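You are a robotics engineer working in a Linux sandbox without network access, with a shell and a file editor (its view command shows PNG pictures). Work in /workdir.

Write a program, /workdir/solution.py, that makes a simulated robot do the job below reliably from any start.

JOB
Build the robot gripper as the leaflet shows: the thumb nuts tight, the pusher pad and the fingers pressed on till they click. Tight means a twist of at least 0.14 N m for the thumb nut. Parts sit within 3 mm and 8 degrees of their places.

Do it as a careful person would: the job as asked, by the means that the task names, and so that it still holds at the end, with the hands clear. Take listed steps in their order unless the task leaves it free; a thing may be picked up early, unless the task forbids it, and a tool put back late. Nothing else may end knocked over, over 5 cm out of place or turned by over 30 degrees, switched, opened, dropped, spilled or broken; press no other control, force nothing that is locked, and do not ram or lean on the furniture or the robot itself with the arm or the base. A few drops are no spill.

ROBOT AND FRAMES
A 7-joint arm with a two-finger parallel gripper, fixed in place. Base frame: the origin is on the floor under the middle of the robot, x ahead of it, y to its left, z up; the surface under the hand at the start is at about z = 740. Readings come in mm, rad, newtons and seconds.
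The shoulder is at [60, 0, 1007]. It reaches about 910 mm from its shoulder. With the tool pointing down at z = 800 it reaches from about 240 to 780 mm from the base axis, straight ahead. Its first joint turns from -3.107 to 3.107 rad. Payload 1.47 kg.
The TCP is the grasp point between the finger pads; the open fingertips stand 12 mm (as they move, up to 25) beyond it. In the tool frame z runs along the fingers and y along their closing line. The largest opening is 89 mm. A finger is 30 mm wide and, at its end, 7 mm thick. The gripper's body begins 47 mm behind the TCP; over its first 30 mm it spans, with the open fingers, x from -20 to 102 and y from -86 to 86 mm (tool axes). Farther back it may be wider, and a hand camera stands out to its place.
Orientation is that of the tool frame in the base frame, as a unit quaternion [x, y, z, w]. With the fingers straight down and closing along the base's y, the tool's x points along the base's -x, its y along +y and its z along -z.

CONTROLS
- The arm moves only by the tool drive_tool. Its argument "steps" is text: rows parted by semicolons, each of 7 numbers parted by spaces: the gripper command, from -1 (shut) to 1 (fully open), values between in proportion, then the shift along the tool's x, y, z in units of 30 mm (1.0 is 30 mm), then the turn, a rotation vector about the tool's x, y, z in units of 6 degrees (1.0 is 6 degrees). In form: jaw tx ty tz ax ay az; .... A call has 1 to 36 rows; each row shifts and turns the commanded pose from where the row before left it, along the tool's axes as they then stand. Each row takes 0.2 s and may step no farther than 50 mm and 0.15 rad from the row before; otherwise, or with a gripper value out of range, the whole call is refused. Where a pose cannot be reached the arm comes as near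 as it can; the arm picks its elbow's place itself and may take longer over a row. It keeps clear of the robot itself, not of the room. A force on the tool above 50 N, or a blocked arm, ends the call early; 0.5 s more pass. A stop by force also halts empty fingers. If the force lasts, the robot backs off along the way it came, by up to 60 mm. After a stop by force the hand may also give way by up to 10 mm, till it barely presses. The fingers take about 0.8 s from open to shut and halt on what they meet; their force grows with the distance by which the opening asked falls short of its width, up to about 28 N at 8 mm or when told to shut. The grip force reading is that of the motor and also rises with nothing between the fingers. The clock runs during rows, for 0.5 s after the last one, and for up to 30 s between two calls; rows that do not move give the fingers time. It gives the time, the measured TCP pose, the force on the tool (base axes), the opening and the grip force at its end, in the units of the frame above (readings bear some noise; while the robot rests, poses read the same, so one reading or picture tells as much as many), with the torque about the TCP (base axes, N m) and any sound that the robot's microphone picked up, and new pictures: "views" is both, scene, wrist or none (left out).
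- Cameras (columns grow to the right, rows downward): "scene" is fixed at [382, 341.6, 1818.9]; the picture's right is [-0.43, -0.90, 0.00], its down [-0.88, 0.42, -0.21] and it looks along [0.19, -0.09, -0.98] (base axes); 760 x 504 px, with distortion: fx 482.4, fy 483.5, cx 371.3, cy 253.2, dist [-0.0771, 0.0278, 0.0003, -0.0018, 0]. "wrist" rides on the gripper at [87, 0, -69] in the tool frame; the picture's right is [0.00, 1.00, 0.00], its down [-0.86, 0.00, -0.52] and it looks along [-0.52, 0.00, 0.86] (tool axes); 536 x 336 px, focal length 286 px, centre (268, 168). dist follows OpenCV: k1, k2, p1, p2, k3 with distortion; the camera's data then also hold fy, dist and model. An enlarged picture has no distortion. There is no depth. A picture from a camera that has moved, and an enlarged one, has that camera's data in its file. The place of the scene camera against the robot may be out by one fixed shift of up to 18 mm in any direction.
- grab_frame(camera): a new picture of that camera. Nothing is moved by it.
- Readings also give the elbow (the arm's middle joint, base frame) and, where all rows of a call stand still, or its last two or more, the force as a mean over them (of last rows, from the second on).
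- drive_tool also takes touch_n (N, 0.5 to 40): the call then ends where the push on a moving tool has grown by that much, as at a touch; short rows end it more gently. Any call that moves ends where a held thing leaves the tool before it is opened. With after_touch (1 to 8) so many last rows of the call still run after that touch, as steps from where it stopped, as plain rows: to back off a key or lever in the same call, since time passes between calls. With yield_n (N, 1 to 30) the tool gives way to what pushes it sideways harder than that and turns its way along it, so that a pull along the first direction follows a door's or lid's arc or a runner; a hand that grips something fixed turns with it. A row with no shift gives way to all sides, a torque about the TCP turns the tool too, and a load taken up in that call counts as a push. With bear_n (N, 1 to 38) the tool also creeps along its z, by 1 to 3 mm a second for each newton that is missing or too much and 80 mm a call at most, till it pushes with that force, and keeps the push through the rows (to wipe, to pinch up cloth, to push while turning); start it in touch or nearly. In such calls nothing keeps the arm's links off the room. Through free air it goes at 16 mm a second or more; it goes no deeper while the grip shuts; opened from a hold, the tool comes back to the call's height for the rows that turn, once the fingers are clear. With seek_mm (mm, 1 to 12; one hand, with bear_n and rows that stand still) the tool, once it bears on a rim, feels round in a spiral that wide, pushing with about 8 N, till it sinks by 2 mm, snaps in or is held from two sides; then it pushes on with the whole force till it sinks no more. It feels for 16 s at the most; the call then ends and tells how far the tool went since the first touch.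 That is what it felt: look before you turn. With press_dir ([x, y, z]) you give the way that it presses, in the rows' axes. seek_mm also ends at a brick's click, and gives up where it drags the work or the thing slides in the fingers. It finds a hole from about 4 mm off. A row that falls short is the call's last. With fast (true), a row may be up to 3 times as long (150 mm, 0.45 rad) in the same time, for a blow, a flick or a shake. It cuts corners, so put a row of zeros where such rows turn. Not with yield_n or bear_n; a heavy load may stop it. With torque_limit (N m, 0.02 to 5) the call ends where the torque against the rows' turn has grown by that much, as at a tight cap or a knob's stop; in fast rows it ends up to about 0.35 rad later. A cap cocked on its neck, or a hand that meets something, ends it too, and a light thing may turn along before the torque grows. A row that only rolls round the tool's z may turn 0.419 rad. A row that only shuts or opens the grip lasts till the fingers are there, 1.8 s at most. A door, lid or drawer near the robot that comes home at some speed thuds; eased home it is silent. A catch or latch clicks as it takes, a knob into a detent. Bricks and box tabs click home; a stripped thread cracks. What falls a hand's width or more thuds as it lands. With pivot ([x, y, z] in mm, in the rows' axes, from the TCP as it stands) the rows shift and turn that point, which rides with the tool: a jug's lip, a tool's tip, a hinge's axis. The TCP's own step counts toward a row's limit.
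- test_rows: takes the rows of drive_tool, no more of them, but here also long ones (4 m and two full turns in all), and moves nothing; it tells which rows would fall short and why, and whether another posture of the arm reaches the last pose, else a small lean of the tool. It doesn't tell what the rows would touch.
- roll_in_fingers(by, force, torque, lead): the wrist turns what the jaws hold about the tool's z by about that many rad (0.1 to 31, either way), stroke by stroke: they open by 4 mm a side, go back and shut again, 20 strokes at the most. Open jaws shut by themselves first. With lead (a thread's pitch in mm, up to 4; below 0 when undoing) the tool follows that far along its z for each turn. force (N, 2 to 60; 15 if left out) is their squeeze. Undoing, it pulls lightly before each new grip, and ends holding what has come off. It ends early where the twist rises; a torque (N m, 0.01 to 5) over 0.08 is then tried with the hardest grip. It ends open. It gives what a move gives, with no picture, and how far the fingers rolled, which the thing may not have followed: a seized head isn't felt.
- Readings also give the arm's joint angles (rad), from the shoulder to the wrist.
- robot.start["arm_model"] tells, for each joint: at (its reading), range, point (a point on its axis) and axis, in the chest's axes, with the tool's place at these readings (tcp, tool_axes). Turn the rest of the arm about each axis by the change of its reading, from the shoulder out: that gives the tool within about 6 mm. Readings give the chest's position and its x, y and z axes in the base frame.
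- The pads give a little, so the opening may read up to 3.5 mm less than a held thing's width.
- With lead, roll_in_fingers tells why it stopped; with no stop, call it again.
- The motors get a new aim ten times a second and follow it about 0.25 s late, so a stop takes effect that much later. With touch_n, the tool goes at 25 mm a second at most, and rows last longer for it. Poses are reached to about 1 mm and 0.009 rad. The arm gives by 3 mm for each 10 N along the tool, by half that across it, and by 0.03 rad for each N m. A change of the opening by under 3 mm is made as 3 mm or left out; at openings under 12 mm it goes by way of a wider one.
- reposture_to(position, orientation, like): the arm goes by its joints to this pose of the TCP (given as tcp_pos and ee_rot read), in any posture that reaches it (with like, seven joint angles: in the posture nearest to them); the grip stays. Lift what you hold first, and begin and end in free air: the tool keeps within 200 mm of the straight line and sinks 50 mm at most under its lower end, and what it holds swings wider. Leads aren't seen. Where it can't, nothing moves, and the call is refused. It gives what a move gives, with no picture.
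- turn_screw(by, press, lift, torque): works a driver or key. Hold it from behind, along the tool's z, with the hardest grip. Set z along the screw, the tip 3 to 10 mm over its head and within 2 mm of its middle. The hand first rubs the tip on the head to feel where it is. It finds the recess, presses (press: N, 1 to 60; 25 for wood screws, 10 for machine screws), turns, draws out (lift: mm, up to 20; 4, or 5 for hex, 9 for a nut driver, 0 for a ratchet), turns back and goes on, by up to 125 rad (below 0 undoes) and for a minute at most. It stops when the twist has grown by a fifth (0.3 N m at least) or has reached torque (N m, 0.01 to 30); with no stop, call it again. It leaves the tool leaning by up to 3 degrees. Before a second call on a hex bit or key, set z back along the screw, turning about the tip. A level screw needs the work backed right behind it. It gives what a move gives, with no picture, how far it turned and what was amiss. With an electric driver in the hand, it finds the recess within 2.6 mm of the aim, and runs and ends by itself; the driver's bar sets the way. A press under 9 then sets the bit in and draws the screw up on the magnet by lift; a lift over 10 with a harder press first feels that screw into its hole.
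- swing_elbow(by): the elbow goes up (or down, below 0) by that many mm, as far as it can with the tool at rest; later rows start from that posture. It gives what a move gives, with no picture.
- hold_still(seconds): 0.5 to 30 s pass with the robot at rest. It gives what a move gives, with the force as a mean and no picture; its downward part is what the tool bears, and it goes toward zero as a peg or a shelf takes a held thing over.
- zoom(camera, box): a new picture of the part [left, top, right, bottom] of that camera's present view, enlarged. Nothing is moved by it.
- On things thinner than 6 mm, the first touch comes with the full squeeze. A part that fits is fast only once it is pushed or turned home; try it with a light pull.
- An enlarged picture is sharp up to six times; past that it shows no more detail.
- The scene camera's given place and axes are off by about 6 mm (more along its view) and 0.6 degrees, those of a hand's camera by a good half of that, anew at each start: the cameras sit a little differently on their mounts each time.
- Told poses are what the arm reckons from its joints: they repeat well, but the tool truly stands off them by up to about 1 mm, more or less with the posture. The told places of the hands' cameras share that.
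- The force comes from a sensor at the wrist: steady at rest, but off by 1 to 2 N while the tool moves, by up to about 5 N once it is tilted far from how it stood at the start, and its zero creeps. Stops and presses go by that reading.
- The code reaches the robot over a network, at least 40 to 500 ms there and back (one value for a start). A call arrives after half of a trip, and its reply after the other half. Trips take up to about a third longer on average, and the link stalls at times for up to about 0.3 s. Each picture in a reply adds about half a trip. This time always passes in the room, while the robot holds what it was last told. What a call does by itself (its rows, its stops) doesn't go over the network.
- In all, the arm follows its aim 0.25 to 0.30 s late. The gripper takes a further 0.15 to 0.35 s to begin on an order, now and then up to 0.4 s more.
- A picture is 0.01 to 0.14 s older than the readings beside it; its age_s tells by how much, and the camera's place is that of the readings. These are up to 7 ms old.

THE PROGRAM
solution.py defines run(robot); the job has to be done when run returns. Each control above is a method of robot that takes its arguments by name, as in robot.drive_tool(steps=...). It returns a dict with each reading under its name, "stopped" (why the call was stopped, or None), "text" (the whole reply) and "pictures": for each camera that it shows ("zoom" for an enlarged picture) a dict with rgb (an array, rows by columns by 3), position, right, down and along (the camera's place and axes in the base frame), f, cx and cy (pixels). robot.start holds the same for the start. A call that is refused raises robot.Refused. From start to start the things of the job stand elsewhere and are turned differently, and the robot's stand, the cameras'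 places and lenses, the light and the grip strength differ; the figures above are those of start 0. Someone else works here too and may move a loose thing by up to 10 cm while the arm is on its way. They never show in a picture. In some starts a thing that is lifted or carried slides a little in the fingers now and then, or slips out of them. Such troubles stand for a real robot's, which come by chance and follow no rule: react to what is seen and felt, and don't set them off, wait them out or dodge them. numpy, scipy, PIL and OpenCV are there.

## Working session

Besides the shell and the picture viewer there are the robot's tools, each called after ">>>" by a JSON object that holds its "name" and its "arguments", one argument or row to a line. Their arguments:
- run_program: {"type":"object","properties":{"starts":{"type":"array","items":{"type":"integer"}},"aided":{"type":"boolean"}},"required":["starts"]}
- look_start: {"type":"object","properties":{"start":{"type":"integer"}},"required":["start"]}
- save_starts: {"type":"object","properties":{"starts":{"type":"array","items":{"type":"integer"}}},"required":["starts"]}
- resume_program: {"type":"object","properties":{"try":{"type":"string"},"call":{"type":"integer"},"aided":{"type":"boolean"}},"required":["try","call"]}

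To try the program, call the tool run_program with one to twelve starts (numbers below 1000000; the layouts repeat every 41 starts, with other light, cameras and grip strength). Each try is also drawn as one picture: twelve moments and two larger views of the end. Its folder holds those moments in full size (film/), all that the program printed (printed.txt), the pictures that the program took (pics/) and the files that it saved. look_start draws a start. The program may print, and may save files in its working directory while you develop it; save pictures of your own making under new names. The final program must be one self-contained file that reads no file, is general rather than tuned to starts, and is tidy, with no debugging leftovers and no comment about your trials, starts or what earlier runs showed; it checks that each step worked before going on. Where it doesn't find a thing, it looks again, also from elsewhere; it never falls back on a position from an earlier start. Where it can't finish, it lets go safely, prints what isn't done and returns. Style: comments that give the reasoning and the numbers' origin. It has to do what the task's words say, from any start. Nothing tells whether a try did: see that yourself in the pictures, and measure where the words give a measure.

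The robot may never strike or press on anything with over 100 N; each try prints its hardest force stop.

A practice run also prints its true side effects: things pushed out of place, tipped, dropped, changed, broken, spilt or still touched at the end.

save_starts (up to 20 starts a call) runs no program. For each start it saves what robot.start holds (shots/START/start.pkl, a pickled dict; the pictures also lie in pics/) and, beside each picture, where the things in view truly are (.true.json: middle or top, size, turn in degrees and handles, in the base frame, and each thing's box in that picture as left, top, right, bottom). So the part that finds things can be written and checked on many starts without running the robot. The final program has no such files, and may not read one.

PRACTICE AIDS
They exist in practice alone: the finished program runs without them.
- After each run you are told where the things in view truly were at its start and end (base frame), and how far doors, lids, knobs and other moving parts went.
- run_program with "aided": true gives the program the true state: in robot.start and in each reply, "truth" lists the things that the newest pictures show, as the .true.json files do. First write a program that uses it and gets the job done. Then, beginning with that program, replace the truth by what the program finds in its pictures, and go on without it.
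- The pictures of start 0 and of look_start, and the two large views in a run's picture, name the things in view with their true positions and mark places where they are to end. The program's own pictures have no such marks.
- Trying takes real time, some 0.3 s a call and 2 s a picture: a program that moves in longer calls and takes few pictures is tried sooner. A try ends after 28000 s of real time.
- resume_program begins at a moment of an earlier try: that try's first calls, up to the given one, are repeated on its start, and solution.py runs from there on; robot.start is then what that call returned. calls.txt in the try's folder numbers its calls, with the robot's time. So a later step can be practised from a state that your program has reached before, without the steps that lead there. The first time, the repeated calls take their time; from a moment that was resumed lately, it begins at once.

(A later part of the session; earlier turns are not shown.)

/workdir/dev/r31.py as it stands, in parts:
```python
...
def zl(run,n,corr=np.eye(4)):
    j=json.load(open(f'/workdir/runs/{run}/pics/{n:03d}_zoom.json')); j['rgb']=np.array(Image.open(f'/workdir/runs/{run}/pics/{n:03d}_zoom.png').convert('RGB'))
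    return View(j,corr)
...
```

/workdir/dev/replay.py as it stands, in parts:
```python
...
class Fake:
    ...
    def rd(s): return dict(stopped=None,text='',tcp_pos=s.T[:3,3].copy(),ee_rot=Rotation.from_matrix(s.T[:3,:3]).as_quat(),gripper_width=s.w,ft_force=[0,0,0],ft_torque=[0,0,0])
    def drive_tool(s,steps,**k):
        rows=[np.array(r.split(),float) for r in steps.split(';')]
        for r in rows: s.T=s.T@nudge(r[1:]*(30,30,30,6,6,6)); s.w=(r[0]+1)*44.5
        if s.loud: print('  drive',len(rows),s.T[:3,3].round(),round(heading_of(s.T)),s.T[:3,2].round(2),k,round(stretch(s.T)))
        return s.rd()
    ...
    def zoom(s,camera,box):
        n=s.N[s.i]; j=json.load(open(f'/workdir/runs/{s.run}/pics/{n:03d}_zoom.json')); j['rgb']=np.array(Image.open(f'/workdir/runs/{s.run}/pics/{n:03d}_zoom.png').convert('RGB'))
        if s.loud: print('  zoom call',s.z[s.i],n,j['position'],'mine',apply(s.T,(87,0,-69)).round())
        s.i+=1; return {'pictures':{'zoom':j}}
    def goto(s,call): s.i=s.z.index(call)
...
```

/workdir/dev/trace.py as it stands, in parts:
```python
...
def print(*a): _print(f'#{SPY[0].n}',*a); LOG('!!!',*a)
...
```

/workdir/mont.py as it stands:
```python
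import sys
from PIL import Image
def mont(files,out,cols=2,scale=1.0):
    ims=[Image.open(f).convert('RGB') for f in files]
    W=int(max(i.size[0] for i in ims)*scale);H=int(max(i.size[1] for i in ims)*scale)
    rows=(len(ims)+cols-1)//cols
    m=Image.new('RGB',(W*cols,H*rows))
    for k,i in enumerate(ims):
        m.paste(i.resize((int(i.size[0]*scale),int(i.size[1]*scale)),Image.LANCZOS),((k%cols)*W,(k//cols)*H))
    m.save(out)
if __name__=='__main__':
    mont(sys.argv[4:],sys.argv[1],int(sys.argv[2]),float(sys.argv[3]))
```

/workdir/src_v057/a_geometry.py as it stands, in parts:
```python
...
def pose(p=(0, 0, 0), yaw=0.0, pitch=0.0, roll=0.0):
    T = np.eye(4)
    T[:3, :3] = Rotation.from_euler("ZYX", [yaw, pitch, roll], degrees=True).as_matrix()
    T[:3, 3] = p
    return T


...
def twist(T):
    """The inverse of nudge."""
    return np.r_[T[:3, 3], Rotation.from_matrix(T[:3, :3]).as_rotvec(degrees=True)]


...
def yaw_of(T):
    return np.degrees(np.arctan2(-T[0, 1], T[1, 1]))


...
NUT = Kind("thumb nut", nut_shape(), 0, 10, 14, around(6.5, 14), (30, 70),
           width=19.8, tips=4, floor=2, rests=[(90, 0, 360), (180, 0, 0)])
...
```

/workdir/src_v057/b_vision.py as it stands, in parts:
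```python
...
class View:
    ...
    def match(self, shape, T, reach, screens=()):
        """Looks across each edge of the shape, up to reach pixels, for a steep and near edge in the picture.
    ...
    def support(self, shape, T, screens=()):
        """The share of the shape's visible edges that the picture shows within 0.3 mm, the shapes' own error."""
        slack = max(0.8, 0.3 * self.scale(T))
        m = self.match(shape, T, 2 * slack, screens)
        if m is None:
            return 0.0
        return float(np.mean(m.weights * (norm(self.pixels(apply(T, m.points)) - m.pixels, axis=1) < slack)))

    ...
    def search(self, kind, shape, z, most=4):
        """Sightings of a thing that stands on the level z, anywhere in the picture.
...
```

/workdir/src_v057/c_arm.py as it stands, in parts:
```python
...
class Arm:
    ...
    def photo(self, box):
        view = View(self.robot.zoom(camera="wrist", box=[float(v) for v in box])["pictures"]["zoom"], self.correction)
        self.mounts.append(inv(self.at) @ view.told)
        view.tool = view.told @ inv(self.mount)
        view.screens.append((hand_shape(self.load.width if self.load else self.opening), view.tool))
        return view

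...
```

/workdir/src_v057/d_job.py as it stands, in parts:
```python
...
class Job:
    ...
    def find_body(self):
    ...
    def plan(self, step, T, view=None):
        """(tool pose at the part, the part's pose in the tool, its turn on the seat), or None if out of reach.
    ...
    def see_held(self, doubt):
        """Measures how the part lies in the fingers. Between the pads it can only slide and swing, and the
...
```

```bash
cd /workdir && python3 - <<'E'
import glob,re,numpy as np
rows=[]
for f in sorted(glob.glob('runs/0[2-5]*/trace.txt')):
    L=open(f).read().split('\n'); cur=None
    for i,l in enumerate(L):
        m=re.match(r'=== step (\d+) (.*?) at',l)
        if m: cur=m[2]
        if cur=='thumb nut' and "'touch_n': 6" in l and 'p=' in l:
            P=lambda s: np.array(re.search(r'p=\[(.*?)\]',s)[1].split(),float)
            try:
                z0=P(L[i-1])[2]; z=P(l)[2]; F=np.array(re.search(r'F=\[(.*?)\]',l)[1].split(),float)
            except Exception as e: continue
            nxt=[x for x in L[i+1:i+8] if 'thumb nut sup' in x]
            row=re.search(r'row (\d+)',l)
            rows.append((12-(z0-z),F[2],int(row[1]) if row else 0,re.search(r'sup=(\S+)',nxt[0])[1] if nxt else '-',re.search(r'd=\[(.*?)\]',nxt[0])[1].split()[2] if nxt else '-',f[5:-10],i))
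h=np.array([r[0] for r in rows]); print(len(h),np.histogram(h,np.arange(2,12,.5)))
for r in rows:
    if not 5.3<r[0]<7.0 or r[3]=='-' or float(r[3])<.5: print([round(x,1) if isinstance(x,float) else x for x in map(lambda v: v.item() if hasattr(v,'item') else v,r)])
E
```

```text
98 (array([ 0,  0,  1,  0,  2,  2, 16, 27, 29, 14,  5,  2,  0,  0,  0,  0,  0,
        0,  0]), array([ 2. ,  2.5,  3. ,  3.5,  4. ,  4.5,  5. ,  5.5,  6. ,  6.5,  7. ,
        7.5,  8. ,  8.5,  9. ,  9.5, 10. , 10.5, 11. , 11.5]))
[5.3, 0.6, 5, '0.74', '2.19', '029_start16', 201]
[5.2, 0.9, 6, '0.88', '-0.28', '029_start17', 152]
[7.0, 0.6, 4, '0.95', '1.23', '029_start18', 341]
[5.1, 0.1, 5, '0.89', '0.71', '029_start41', 159]
[3.0, 2.4, 0, '0.84', '2.14', '029_start41', 190]
[4.8, -0.5, 6, '0.89', '0.42', '029_start45', 191]
[4.4, 0.4, 6, '0.87', '1.26', '029_start46', 225]
[5.3, 0.5, 6, '0.93', '0.67', '032_start10', 186]
[7.2, 0.8, 6, '0.96', '0.99', '032_start18', 260]
[7.1, 0.0, 5, '0.78', '1.28', '032_start41', 204]
[7.3, -0.3, 5, '0.82', '1.09', '032_start44', 187]
[4.7, -0.3, 5, '0.91', '0.93', '032_start57', 189]
[5.0, 0.1, 5, '0.90', '0.03', '032_start57', 220]
[5.3, 0.5, 5, '0.90', '1.16', '041_start52', 14]
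[5.3, 0.6, 5, '0.92', '1.19', '045_start50', 152]
[7.1, 0.2, 6, '0.94', '2.17', '045_start55', 293]
[5.2, 0.3, 6, '0.92', '-0.3', '045_start56', 155]
[7.7, 0.4, 5, '0.76', '1.44', '050_start21', 164]
[5.3, 0.4, 6, '0.93', '1.07', '050_start22', 291]
[5.1, 0.0, 5, '0.89', '0.16', '050_start24', 483]
[5.2, 0.9, 5, '0.84', '1.05', '051_start82', 456]
[7.8, 1.3, 4, '0.88', '0.85', '051_start94', 310]
[4.1, 5.1, 0, '0.94', '0.96', '051_start94', 378]
```

```bash
cd /workdir && cat > solution.py <<'E'
import numpy as np
def run(robot):
    def tell(tag,o):
        print(tag,o.get('tcp_pos'),o.get('ft_force'),o.get('ft_torque'),o.get('gripper_width'),o.get('stopped'))
        for t in o.get('truth',[]):
            if 'nut' in t['name'] or 'body' in t['name']: print('    ',t['name'],t['centre'],t.get('tilt'),t.get('yaw'),t.get('foot_top_z'))
    tell('start',robot.start); print(robot.start['text'][:900])
    tell('zoom',robot.zoom(camera='wrist',box=[190,130,346,228]))
    tell('still',robot.drive_tool(steps='-1 0 0 0 0 0 0;-1 0 0 0 0 0 0;-1 0 0 0 0 0 0',views='wrist'))
    for sg in (1,-1,-1,1):
        tell(f'side {sg}',robot.drive_tool(steps=f'-1 0 {sg*0.025} 0 0 0 0;-1 0 {sg*0.025} 0 0 0 0;-1 0 0 0 0 0 0'))
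    tell('zoom',robot.zoom(camera='wrist',box=[190,130,346,228]))
    tell('open',robot.drive_tool(steps='-0.353 0 0 0 0 0 0',views='wrist'))
    tell('zoom',robot.zoom(camera='wrist',box=[190,130,346,228]))
    tell('up',robot.drive_tool(steps='-0.353 0 0 -0.4 0 0 0;-0.353 0 0 -0.4 0 0 0;-0.353 0 0 0 0 0 0',views='wrist'))
E
```

```text
(no output)
```

>>> {"name": "resume_program", "arguments": {
  "try": "058_start32",
  "call": 242,
  "aided": true
}}

```text
start 32: the program ran to its end; ended at 648 s after 10 calls; force stops 0; side effects: none; picture: runs/061_start32/film.png
truly, at the start (base frame, mm): gripper body middle [460.0, 19.0, 780.0], turned 178.0 degrees; red spring middle [651.0, 240.0, 777.0], turned -87.0 degrees; piston middle [571.0, 236.0, 796.0], turned -87.0 degrees; base jaw middle [458.0, 411.0, 779.0], turned -87.0 degrees; grip sleeve middle [534.0, -207.0, 770.0], turned -89.0 degrees; base jaw middle [461.0, 326.0, 779.0], turned -87.0 degrees; grip sleeve middle [536.0, -292.0, 770.0], turned -89.0 degrees; base jaw middle [465.0, 241.0, 779.0], turned -87.0 degrees; grip sleeve middle [539.0, -377.0, 770.0], turned -89.0 degrees; gripper cover middle [594.0, 377.0, 770.0], turned -87.0 degrees; gripper finger middle [454.0, -209.0, 778.0], turned -89.0 degrees; thumb nut middle [614.0, -205.0, 767.0], turned -89.0 degrees; gripper finger middle [457.0, -294.0, 778.0], turned -89.0 degrees; thumb nut middle [616.0, -290.0, 767.0], turned -89.0 degrees; gripper finger middle [459.0, -379.0, 778.0], turned -89.0 degrees; thumb nut middle [619.0, -375.0, 767.0], turned -89.0 degrees
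truly, at the end (base frame, mm): gripper body middle [460.0, 19.0, 780.0], turned 178.0 degrees; piston middle [460.0, 19.0, 802.0], turned -85.0 degrees; base jaw middle [458.0, -17.0, 807.0], turned -92.0 degrees; grip sleeve middle [534.0, -207.0, 770.0], turned -89.0 degrees; base jaw middle [430.0, 38.0, 807.0], turned 147.0 degrees; grip sleeve middle [536.0, -292.0, 770.0], turned -89.0 degrees; base jaw middle [491.0, 35.0, 807.0], turned 27.0 degrees; grip sleeve middle [539.0, -377.0, 770.0], turned -89.0 degrees; gripper cover middle [460.0, 18.0, 814.0], turned -62.0 degrees; gripper finger middle [454.0, -209.0, 778.0], turned -89.0 degrees; thumb nut middle [420.0, -2.0, 819.0], turned -61.0 degrees; gripper finger middle [457.0, -294.0, 778.0], turned -89.0 degrees; thumb nut middle [518.0, -40.0, 767.0], turned -111.0 degrees; gripper finger middle [459.0, -379.0, 778.0], turned -89.0 degrees; thumb nut middle [619.0, -375.0, 767.0], turned -89.0 degrees; pusher pad middle [521.0, 284.0, 768.0], turned -87.0 degrees
    thumb nut [619.0, -375.0, 767.0] 0 -89.0 [760.0, 774.0]
side 1 [497.3, -6.8, 851.0] [0.4, 0.1, -0.4] [-0.04, 0.06, 0.01] 18.7 None
     gripper body [460.0, 19.0, 780.0] 0 178.0 [740.0, 821.0]
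     thumb nut [420.0, -2.0, 819.0] 0 -61.0 [812.0, 826.0]
     thumb nut [499.0, -8.0, 828.0] 0 -97.0 [821.0, 835.0]
     thumb nut [619.0, -375.0, 767.0] 0 -89.0 [760.0, 774.0]
side -1 [498.5, -5.8, 850.9] [0.7, -0.3, 0.0] [0.03, 0.11, 0.01] 18.7 None
     gripper body [460.0, 19.0, 780.0] 0 178.0 [740.0, 821.0]
     thumb nut [420.0, -2.0, 819.0] 0 -61.0 [812.0, 826.0]
     thumb nut [500.0, -7.0, 828.0] 0 -97.0 [821.0, 835.0]
     thumb nut [619.0, -375.0, 767.0] 0 -89.0 [760.0, 774.0]
side -1 [499.4, -4.8, 850.8] [0.2, -0.3, 0.0] [0.03, 0.03, 0.01] 18.7 None
     gripper body [460.0, 19.0, 780.0] 0 178.0 [740.0, 821.0]
     thumb nut [420.0, -2.0, 819.0] 0 -61.0 [812.0, 826.0]
     thumb nut [501.0, -6.0, 828.0] 0 -98.0 [821.0, 835.0]
     thumb nut [619.0, -375.0, 767.0] 0 -89.0 [760.0, 774.0]
side 1 [498.3, -5.9, 850.9] [0.1, 0.1, -0.1] [-0.03, 0.03, 0.01] 18.7 None
     gripper body [460.0, 19.0, 780.0] 0 178.0 [740.0, 821.0]
     thumb nut [420.0, -2.0, 819.0] 0 -61.0 [812.0, 826.0]
     thumb nut [500.0, -7.0, 828.0] 0 -98.0 [821.0, 835.0]
     thumb nut [619.0, -375.0, 767.0] 0 -89.0 [760.0, 774.0]
zoom None None None None None
     gripper body [460.0, 19.0, 780.0] 0 178.0 [740.0, 821.0]
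     thumb nut [420.0, -2.0, 819.0] 0 -61.0 [812.0, 826.0]
     thumb nut [500.0, -7.0, 828.0] 0 -98.0 [821.0, 835.0]
     thumb nut [619.0, -375.0, 767.0] 0 -89.0 [760.0, 774.0]
open [498.3, -5.8, 850.9] [0.2, 0.0, -0.1] [-0.02, 0.04, 0.01] 28.8 None
     gripper body [460.0, 19.0, 780.0] 0 178.0 [740.0, 821.0]
     thumb nut [420.0, -2.0, 819.0] 0 -61.0 [812.0, 826.0]
     thumb nut [518.0, -40.0, 767.0] 90 -111.0 [754.0, 780.0]
     thumb nut [619.0, -375.0, 767.0] 0 -89.0 [760.0, 774.0]
zoom None None None None None
     gripper body [460.0, 19.0, 780.0] 0 178.0 [740.0, 821.0]
     thumb nut [420.0, -2.0, 819.0] 0 -61.0 [812.0, 826.0]
     thumb nut [518.0, -40.0, 767.0] 90 -111.0 [754.0, 780.0]
     thumb nut [619.0, -375.0, 767.0] 0 -89.0 [760.0, 774.0]
up [498.2, -5.7, 874.4] [0.5, -0.1, -0.2] [0.0, 0.09, 0.01] 28.8 None
     gripper body [460.0, 19.0, 780.0] 0 178.0 [740.0, 821.0]
     thumb nut [420.0, -2.0, 819.0] 0 -61.0 [812.0, 826.0]
     thumb nut [518.0, -40.0, 767.0] 90 -111.0 [754.0, 780.0]
     thumb nut [619.0, -375.0, 767.0] 0 -89.0 [760.0, 774.0]
```

```bash
cd /workdir; cat src/[a-z]_*.py > solution.py; head -40 runs/061_start32/printed.txt | cut -c1-300; cd runs/061_start32/pics; ls; cat ../../058_start32/pics/282_zoom.json; python3 /workdir/mont.py /workdir/pics/m.png 3 0.9 $(ls *zoom.png | head -2) ../../058_start32/pics/280_zoom.png
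```

```text
start [498.0, -5.7, 850.8] [-0.1, -0.3, 0.2] [0.05, 0.1, 0.01] 18.7 stopped in row 6: the force on the tool changed by as much as was asked; the commanded pose now lies on the row's line, as far along as the tool got
     gripper body [460.0, 19.0, 780.0] 0 178.0 [740.0, 821.0]
     thumb nut [420.0, -2.0, 819.0] 0 -61.0 [812.0, 826.0]
     thumb nut [500.0, -7.0, 828.0] 0 -97.0 [821.0, 835.0]
     thumb nut [619.0, -375.0, 767.0] 0 -89.0 [760.0, 774.0]
clock: 635.7
tcp_pos: [498.0, -5.7, 850.8]
ee_rot: [0.962, -0.275, 0.0, -0.002]
ft_force: [-0.1, -0.3, 0.2]
ft_torque: [0.05, 0.1, 0.01]
gripper_width: 18.7
finger_force: 24.9
joint angles: [0.072, 0.068, -0.086, 2.327, 0.012, 0.747, 0.532]
elbow: [132.0, 1.0, 1295.7]
joints allow a turn about the tool's z of: [2.443, -3.491]
chest position: [0.0, 0.2, 1007.1]
chest axes: [[1.0, 0.0, 0.0], [0.0, 1.0, 0.0], [0.0, 0.0, 1.0]]
stopped in row 6: the force on the tool changed by as much as was asked; the commanded pose now lies on the row's line, as far along as the tool got
zoom None None None None None
     gripper body [460.0, 19.0, 780.0] 0 178.0 [740.0, 821.0]
     thumb nut [420.0, -2.0, 819.0] 0 -61.0 [812.0, 826.0]
     thumb nut [500.0, -7.0, 828.0] 0 -97.0 [821.0, 835.0]
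     thumb nut [619.0, -375.0, 767.0] 0 -89.0 [760.0, 774.0]
still [498.3, -5.8, 851.0] [0.7, -0.4, 0.0] [0.02, 0.1, 0.0] 18.7 None
     gripper body [460.0, 19.0, 780.0] 0 178.0 [740.0, 821.0]
     thumb nut [420.0, -2.0, 819.0] 0 -61.0 [812.0, 826.0]
     thumb nut [500.0, -7.0, 828.0] 0 -97.0 [821.0, 835.0]
     thumb nut [619.0, -375.0, 767.0] 0 -89.0 [760.0, 774.0]
side 1 [497.3, -6.8, 851.0] [0.4, 0.1, -0.4] [-0.04, 0.06, 0.01] 18.7 None
     gripper body [460.0, 19.0, 780.0] 0 178.0 [740.0, 821.0]
     thumb nut [420.0, -2.0, 819.0] 0 -61.0 [812.0, 826.0]
     thumb nut [499.0, -8.0, 828.0] 0 -97.0 [821.0, 835.0]
     thumb nut [619.0, -375.0, 767.0] 0 -89.0 [760.0, 774.0]
side -1 [498.5, -5.8, 850.9] [0.7, -0.3, 0.0] [0.03, 0.11, 0.01] 18.7 None
     gripper body [460.0, 19.0, 780.0] 0 178.0 [740.0, 821.0]
     thumb nut [420.0, -2.0, 819.0] 0 -61.0 [812.0, 826.0]
     thumb nut [500.0, -7.0, 828.0] 0 -97.0 [821.0, 835.0]
     thumb nut [619.0, -375.0, 767.0] 0 -89.0 [760.0, 774.0]
side -1 [499.4, -4.8, 850.8] [0.2, -0.3, 0.0] [0.03, 0.03, 0.01] 18.7 None
     gripper body [460.0, 19.0, 780.0] 0 178.0 [740.0, 821.0]
287_zoom.json
287_zoom.png
288_wrist.json
288_wrist.png
293_zoom.json
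293_zoom.png
294_wrist.json
294_wrist.png
295_zoom.json
295_zoom.png
296_wrist.json
296_wrist.png
{"position": [571.3, -53.4, 963.9], "right": [-0.5356, -0.8444, -0.0026], "down": [-0.7238, 0.4575, 0.5165], "along": [-0.435, 0.2786, -0.8563], "f": 1713.5, "cx": 267.4, "cy": 152.4, "age_s": 0.04}
```

View /workdir/pics/m.png

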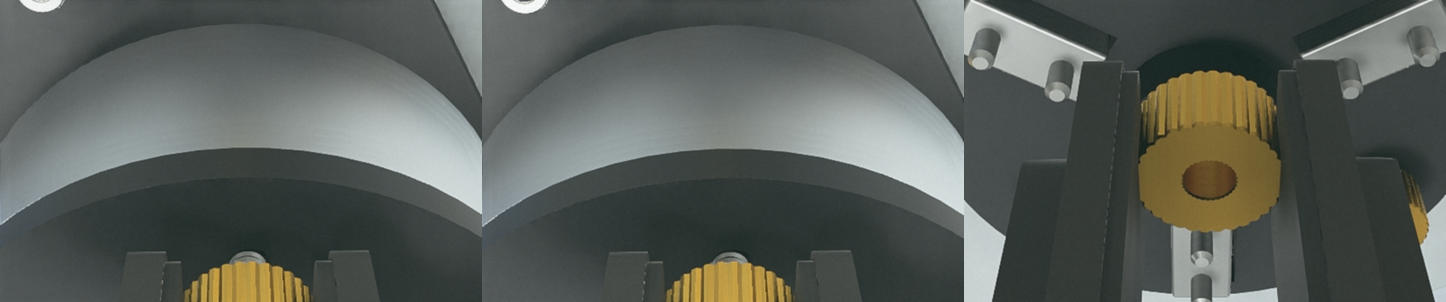

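```bash
cd /workdir && python3 - <<'E'
import glob,re,numpy as np,collections
D=collections.defaultdict(list)
for f in sorted(glob.glob('runs/0[2-5]*/trace.txt')):
    if int(f[5:8])<29: continue
    L=open(f).read().split('\n')
    for i,l in enumerate(L):
        if 'held moved' in l:
            k=re.search(r'v\d+ (.*?) sup=(\S+)',L[i-1]); v=np.array(re.search(r'\[(.*?)\]',l)[1].split(),float)
            D[k[1]].append((v[2],v[0],float(k[2])))
for k,v in D.items():
    v=np.array(v); z=v[:,0]; print(k,len(z),'z pct',np.percentile(z,[0,5,50,90,95]).round(2),'big',[(round(a,1),round(b,1),c) for a,b,c in v.tolist() if abs(a)>.8][:25])
E
cat > dev/r32.py <<'E'
exec(open('/workdir/dev/replay.py').read().split("\nif __name__")[0])
r=Fake('058_start32',32); job=Job(r); job.find_body()
job.body=pose((459.9,17.9,741),yaw_of(job.body))
for s in job.steps[:7]: s.done=True
for call in (175,237,293):
  for doubt in (False,True):
    r.goto(call); n=r.N[r.i]; v=zl(r.run,n); r.T=v.told@inv(job.arm.mount); job.arm.reading=r.rd(); job.arm.load=NUT
    job.held=h=job.plan(job.steps[7],pose((616,-290,761)))[1]
    job.see_held(doubt); r.goto(call); v=job.arm.photo([0,0,1,1])
    print(call,doubt,(job.held[:3,3]-h[:3,3]).round(2),twist(job.held@inv(h))[3:].round(1),round(v.support(NUT.shape,v.tool@job.held),2))
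E
python3 dev/r32.py
```

```text
spring 45 z pct [-4.04 -0.84  0.11  1.13  1.43] big [(0.9, 0.1, 0.55), (-0.9, 0.0, 0.61), (1.4, -0.1, 0.57), (1.2, 0.1, 0.6), (1.4, 0.1, 0.59), (-1.2, -0.1, 0.67), (-4.0, -6.1, 0.68), (3.2, -7.9, 0.75), (1.1, -0.1, 0.71), (1.6, -0.0, 0.54), (1.0, -0.0, 0.62)]
piston 64 z pct [-1.93 -1.34  0.24  0.82  2.51] big [(0.9, 0.2, 0.7), (0.9, 0.0, 0.62), (6.5, -0.1, 0.67), (3.6, -0.0, 0.69), (6.2, -0.2, 0.68), (-1.4, 3.8, 0.56), (-0.9, 3.2, 0.61), (2.8, -0.1, 0.72), (-1.4, 4.1, 0.61), (1.0, 3.1, 0.56), (-1.7, 3.8, 0.54), (-1.9, 4.5, 0.55), (-1.1, 3.4, 0.55)]
jaw 119 z pct [-0.93 -0.46  0.23  0.87  1.15] big [(0.9, 0.0, 0.85), (-0.9, -0.0, 0.61), (0.9, 0.0, 0.7), (0.8, 0.1, 0.79), (0.9, 0.1, 0.87), (-0.8, -0.0, 0.69), (1.1, 0.0, 0.71), (5.7, 0.0, 0.65), (1.1, 0.0, 0.8), (2.9, 0.0, 0.74), (0.8, 0.1, 0.83), (0.9, 0.0, 0.78), (0.8, 0.0, 0.86), (1.3, 0.1, 0.86), (2.7, -0.0, 0.69), (3.3, -0.0, 0.51), (0.9, 0.0, 0.74), (0.8, 0.0, 0.73), (2.7, 0.1, 0.89)]
cover 39 z pct [-0.58 -0.36  0.16  0.63  1.08] big [(5.3, -0.3, 0.49), (4.8, -0.2, 0.51)]
thumb nut 127 z pct [-2.72 -0.82  0.05  0.92  1.52] big [(0.9, 0.0, 0.86), (-0.8, -0.0, 0.7), (0.9, 0.0, 0.84), (2.5, 0.0, 0.78), (1.1, 0.0, 0.85), (1.6, 0.0, 0.68), (1.5, -0.0, 0.77), (0.9, -0.0, 0.83), (1.2, 0.0, 0.79), (-2.7, -1.5, 0.86), (-1.2, -0.0, 0.6), (-1.2, -0.0, 0.53), (-1.3, -1.3, 0.88), (1.2, 0.0, 0.84), (-1.4, -0.0, 0.71), (1.5, -0.0, 0.89), (1.1, -0.0, 0.86), (-0.8, -0.0, 0.79), (1.8, -0.0, 0.82), (0.9, 0.0, 0.87), (1.5, 0.0, 0.86), (2.6, -0.0, 0.66), (1.7, 0.0, 0.88), (-1.5, -0.0, 0.87)]
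pusher pad 33 z pct [-0.36 -0.11  0.12  0.46  0.66] big [(2.4, -0.0, 0.83)]
finger 106 z pct [-1.13 -0.55  0.16  0.76  1.16] big [(-1.1, -0.0, 0.35), (2.5, -0.9, 0.59), (1.1, -0.0, 0.65), (1.2, 0.0, 0.6), (1.3, 0.0, 0.48), (4.0, 0.0, 0.63), (1.0, -0.0, 0.65), (3.2, 0.0, 0.56), (0.9, 0.0, 0.69), (-1.1, -0.0, 0.65), (1.1, 0.0, 0.46), (1.2, 0.0, 0.5)]
sleeve 101 z pct [-1.41 -0.36  0.2   0.71  0.82] big [(0.8, 0.0, 0.75), (-1.4, 0.0, 0.72), (0.9, 0.1, 0.78), (0.8, 0.1, 0.64), (0.8, 0.0, 0.68), (1.1, 0.0, 0.67), (0.9, 0.1, 0.72)]
175 False [-0.    0.74 -0.83] [ 0.  0. -0.] 0.6
175 True [-2.22  0.49  1.01] [ 0.  -0.6 -0. ] 0.75
237 False [-0.02  0.77  2.32] [ 0. -0. -0.] 0.74
237 True [2.08 0.6  0.16] [ 0.   0.2 -0. ] 0.83
293 False [-0.03  0.63 -1.38] [ 0.  0. -0.] 0.94
293 True [-0.44  0.65 -0.94] [0.  0.6 0. ] 0.95
```

```bash
cd /workdir && cat > solution.py <<'E'
import numpy as np
def run(robot):
    def go(tag,x=0,y=0,z=0,n=1,still=2,jaw=-1,**k):
        o=robot.drive_tool(steps=';'.join([f'{jaw} {x/30/n} {y/30/n} {z/30/n} 0 0 0']*n+[f'{jaw} 0 0 0 0 0 0']*still),**k)
        print(tag,o['tcp_pos'],o['ft_force'],o['ft_torque'],o['gripper_width'],(o['stopped'] or '')[:20])
    def truth():
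        for t in robot.zoom(camera='wrist',box=[190,190,346,288]).get('truth',[]):
            if ('nut' in t['name'] and abs(t['centre'][0]-500)<30) or 'body' in t['name']: print('    ',t['name'],t['centre'],t.get('tilt'),t.get('foot_top_z'))
    def feel(d):
        go(f'+{d}',y=d); go(f'-{d}',y=-2*d); go('mid',y=d); truth()
    go('up',z=-3); go('x',x=-1.3); go('sink',z=9.5,n=5,still=1,touch_n=6); truth(); go('rest'); feel(1.5)
    go('up',z=-6); go('x',x=-0.9); go('sink',z=10,n=5,still=1,touch_n=6); truth(); go('rest'); feel(1.5); feel(2)
    go('open',jaw=-.353,still=0); truth()
E
```

```text
(no output)
```

>>> {"name": "resume_program", "arguments": {
  "try": "058_start32",
  "call": 242,
  "aided": true
}}

```text
start 32: the program ran to its end; ended at 666 s after 24 calls; force stops 0; side effects: none; picture: runs/062_start32/film.png
truly, at the start (base frame, mm): gripper body middle [460.0, 19.0, 780.0], turned 178.0 degrees; red spring middle [651.0, 240.0, 777.0], turned -87.0 degrees; piston middle [571.0, 236.0, 796.0], turned -87.0 degrees; base jaw middle [458.0, 411.0, 779.0], turned -87.0 degrees; grip sleeve middle [534.0, -207.0, 770.0], turned -89.0 degrees; base jaw middle [461.0, 326.0, 779.0], turned -87.0 degrees; grip sleeve middle [536.0, -292.0, 770.0], turned -89.0 degrees; base jaw middle [465.0, 241.0, 779.0], turned -87.0 degrees; grip sleeve middle [539.0, -377.0, 770.0], turned -89.0 degrees; gripper cover middle [594.0, 377.0, 770.0], turned -87.0 degrees; gripper finger middle [454.0, -209.0, 778.0], turned -89.0 degrees; thumb nut middle [614.0, -205.0, 767.0], turned -89.0 degrees; gripper finger middle [457.0, -294.0, 778.0], turned -89.0 degrees; thumb nut middle [616.0, -290.0, 767.0], turned -89.0 degrees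; gripper finger middle [459.0, -379.0, 778.0], turned -89.0 degrees; thumb nut middle [619.0, -375.0, 767.0], turned -89.0 degrees
truly, at the end (base frame, mm): gripper body middle [460.0, 19.0, 780.0], turned 178.0 degrees; piston middle [460.0, 19.0, 802.0], turned -85.0 degrees; base jaw middle [458.0, -18.0, 807.0], turned -92.0 degrees; grip sleeve middle [534.0, -207.0, 770.0], turned -89.0 degrees; base jaw middle [430.0, 37.0, 807.0], turned 147.0 degrees; grip sleeve middle [536.0, -292.0, 770.0], turned -89.0 degrees; base jaw middle [491.0, 35.0, 807.0], turned 27.0 degrees; grip sleeve middle [539.0, -377.0, 770.0], turned -89.0 degrees; gripper cover middle [460.0, 18.0, 814.0], turned -62.0 degrees; gripper finger middle [454.0, -209.0, 778.0], turned -89.0 degrees; thumb nut middle [420.0, -2.0, 819.0], turned -61.0 degrees; gripper finger middle [457.0, -294.0, 778.0], turned -89.0 degrees; thumb nut middle [498.0, -6.0, 825.0], turned -107.0 degrees; gripper finger middle [459.0, -379.0, 778.0], turned -89.0 degrees; thumb nut middle [619.0, -375.0, 767.0], turned -89.0 degrees; pusher pad middle [521.0, 284.0, 768.0], turned -87.0 degrees
up [498.3, -5.7, 854.1] [0.8, -0.1, -0.4] [-0.01, 0.12, 0.0] 18.7 
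x [497.1, -4.7, 854.1] [0.7, 0.1, -0.5] [-0.04, 0.11, 0.01] 18.7 
sink [497.1, -5.1, 847.7] [0.8, -0.3, 0.1] [-0.08, 0.16, -0.01] 19.6 stopped in row 5: th
     gripper body [460.0, 19.0, 780.0] 0 [740.0, 821.0]
     thumb nut [498.0, -5.0, 825.0] 0 [818.0, 832.0]
rest [497.1, -5.1, 847.7] [0.5, -0.3, -0.1] [0.01, 0.11, 0.0] 19.6 
+1.5 [497.1, -5.2, 847.7] [0.5, 2.3, 0.1] [0.07, 0.13, 0.0] 19.1 
-1.5 [497.2, -5.1, 847.7] [-2.1, -1.1, 0.7] [-0.02, 0.16, -0.05] 19.1 
mid [497.1, -5.1, 847.7] [0.7, 0.2, -0.4] [-0.03, 0.18, -0.1] 19.1 
     gripper body [460.0, 19.0, 780.0] 0 [740.0, 821.0]
     thumb nut [498.0, -5.0, 825.0] 0 [818.0, 832.0]
up [496.9, -4.9, 854.1] [0.7, -0.1, 0.0] [0.0, 0.11, 0.01] 19.1 
x [496.9, -4.9, 854.0] [0.6, 0.1, -0.1] [-0.03, 0.09, 0.01] 19.1 
sink [496.4, -5.1, 848.2] [0.7, 0.0, 0.3] [0.01, 0.06, -0.09] 19.1 stopped in row 5: th
     gripper body [460.0, 19.0, 780.0] 0 [740.0, 821.0]
     thumb nut [498.0, -6.0, 825.0] 0 [818.0, 832.0]
rest [496.4, -5.1, 848.2] [0.6, 0.1, 0.0] [0.0, 0.08, -0.11] 19.1 
+1.5 [496.3, -5.1, 848.2] [3.2, 2.0, -1.1] [0.03, 0.06, -0.13] 19.1 
-1.5 [496.5, -5.0, 848.2] [-1.8, -1.9, 0.9] [-0.02, 0.14, -0.13] 19.1 
mid [496.4, -5.1, 848.2] [0.5, 0.1, 0.0] [-0.08, 0.12, -0.15] 19.1 
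     gripper body [460.0, 19.0, 780.0] 0 [740.0, 821.0]
     thumb nut [498.0, -6.0, 825.0] 0 [818.0, 832.0]
+2 [496.3, -5.1, 848.2] [3.0, 1.7, -0.7] [-0.03, 0.08, -0.1] 19.1 
-2 [496.4, -5.0, 848.2] [-1.5, -3.0, 0.8] [-0.04, 0.08, -0.08] 19.1 
mid [496.4, -5.1, 848.2] [0.4, -0.2, 0.0] [-0.03, 0.09, -0.14] 19.1 
     gripper body [460.0, 19.0, 780.0] 0 [740.0, 821.0]
     thumb nut [498.0, -6.0, 825.0] 0 [818.0, 832.0]
open [496.4, -5.1, 848.2] [0.4, 0.0, 0.0] [-0.02, 0.05, 0.01] 28.4 
     gripper body [460.0, 19.0, 780.0] 0 [740.0, 821.0]
     thumb nut [498.0, -6.0, 825.0] 0 [818.0, 832.0]
```

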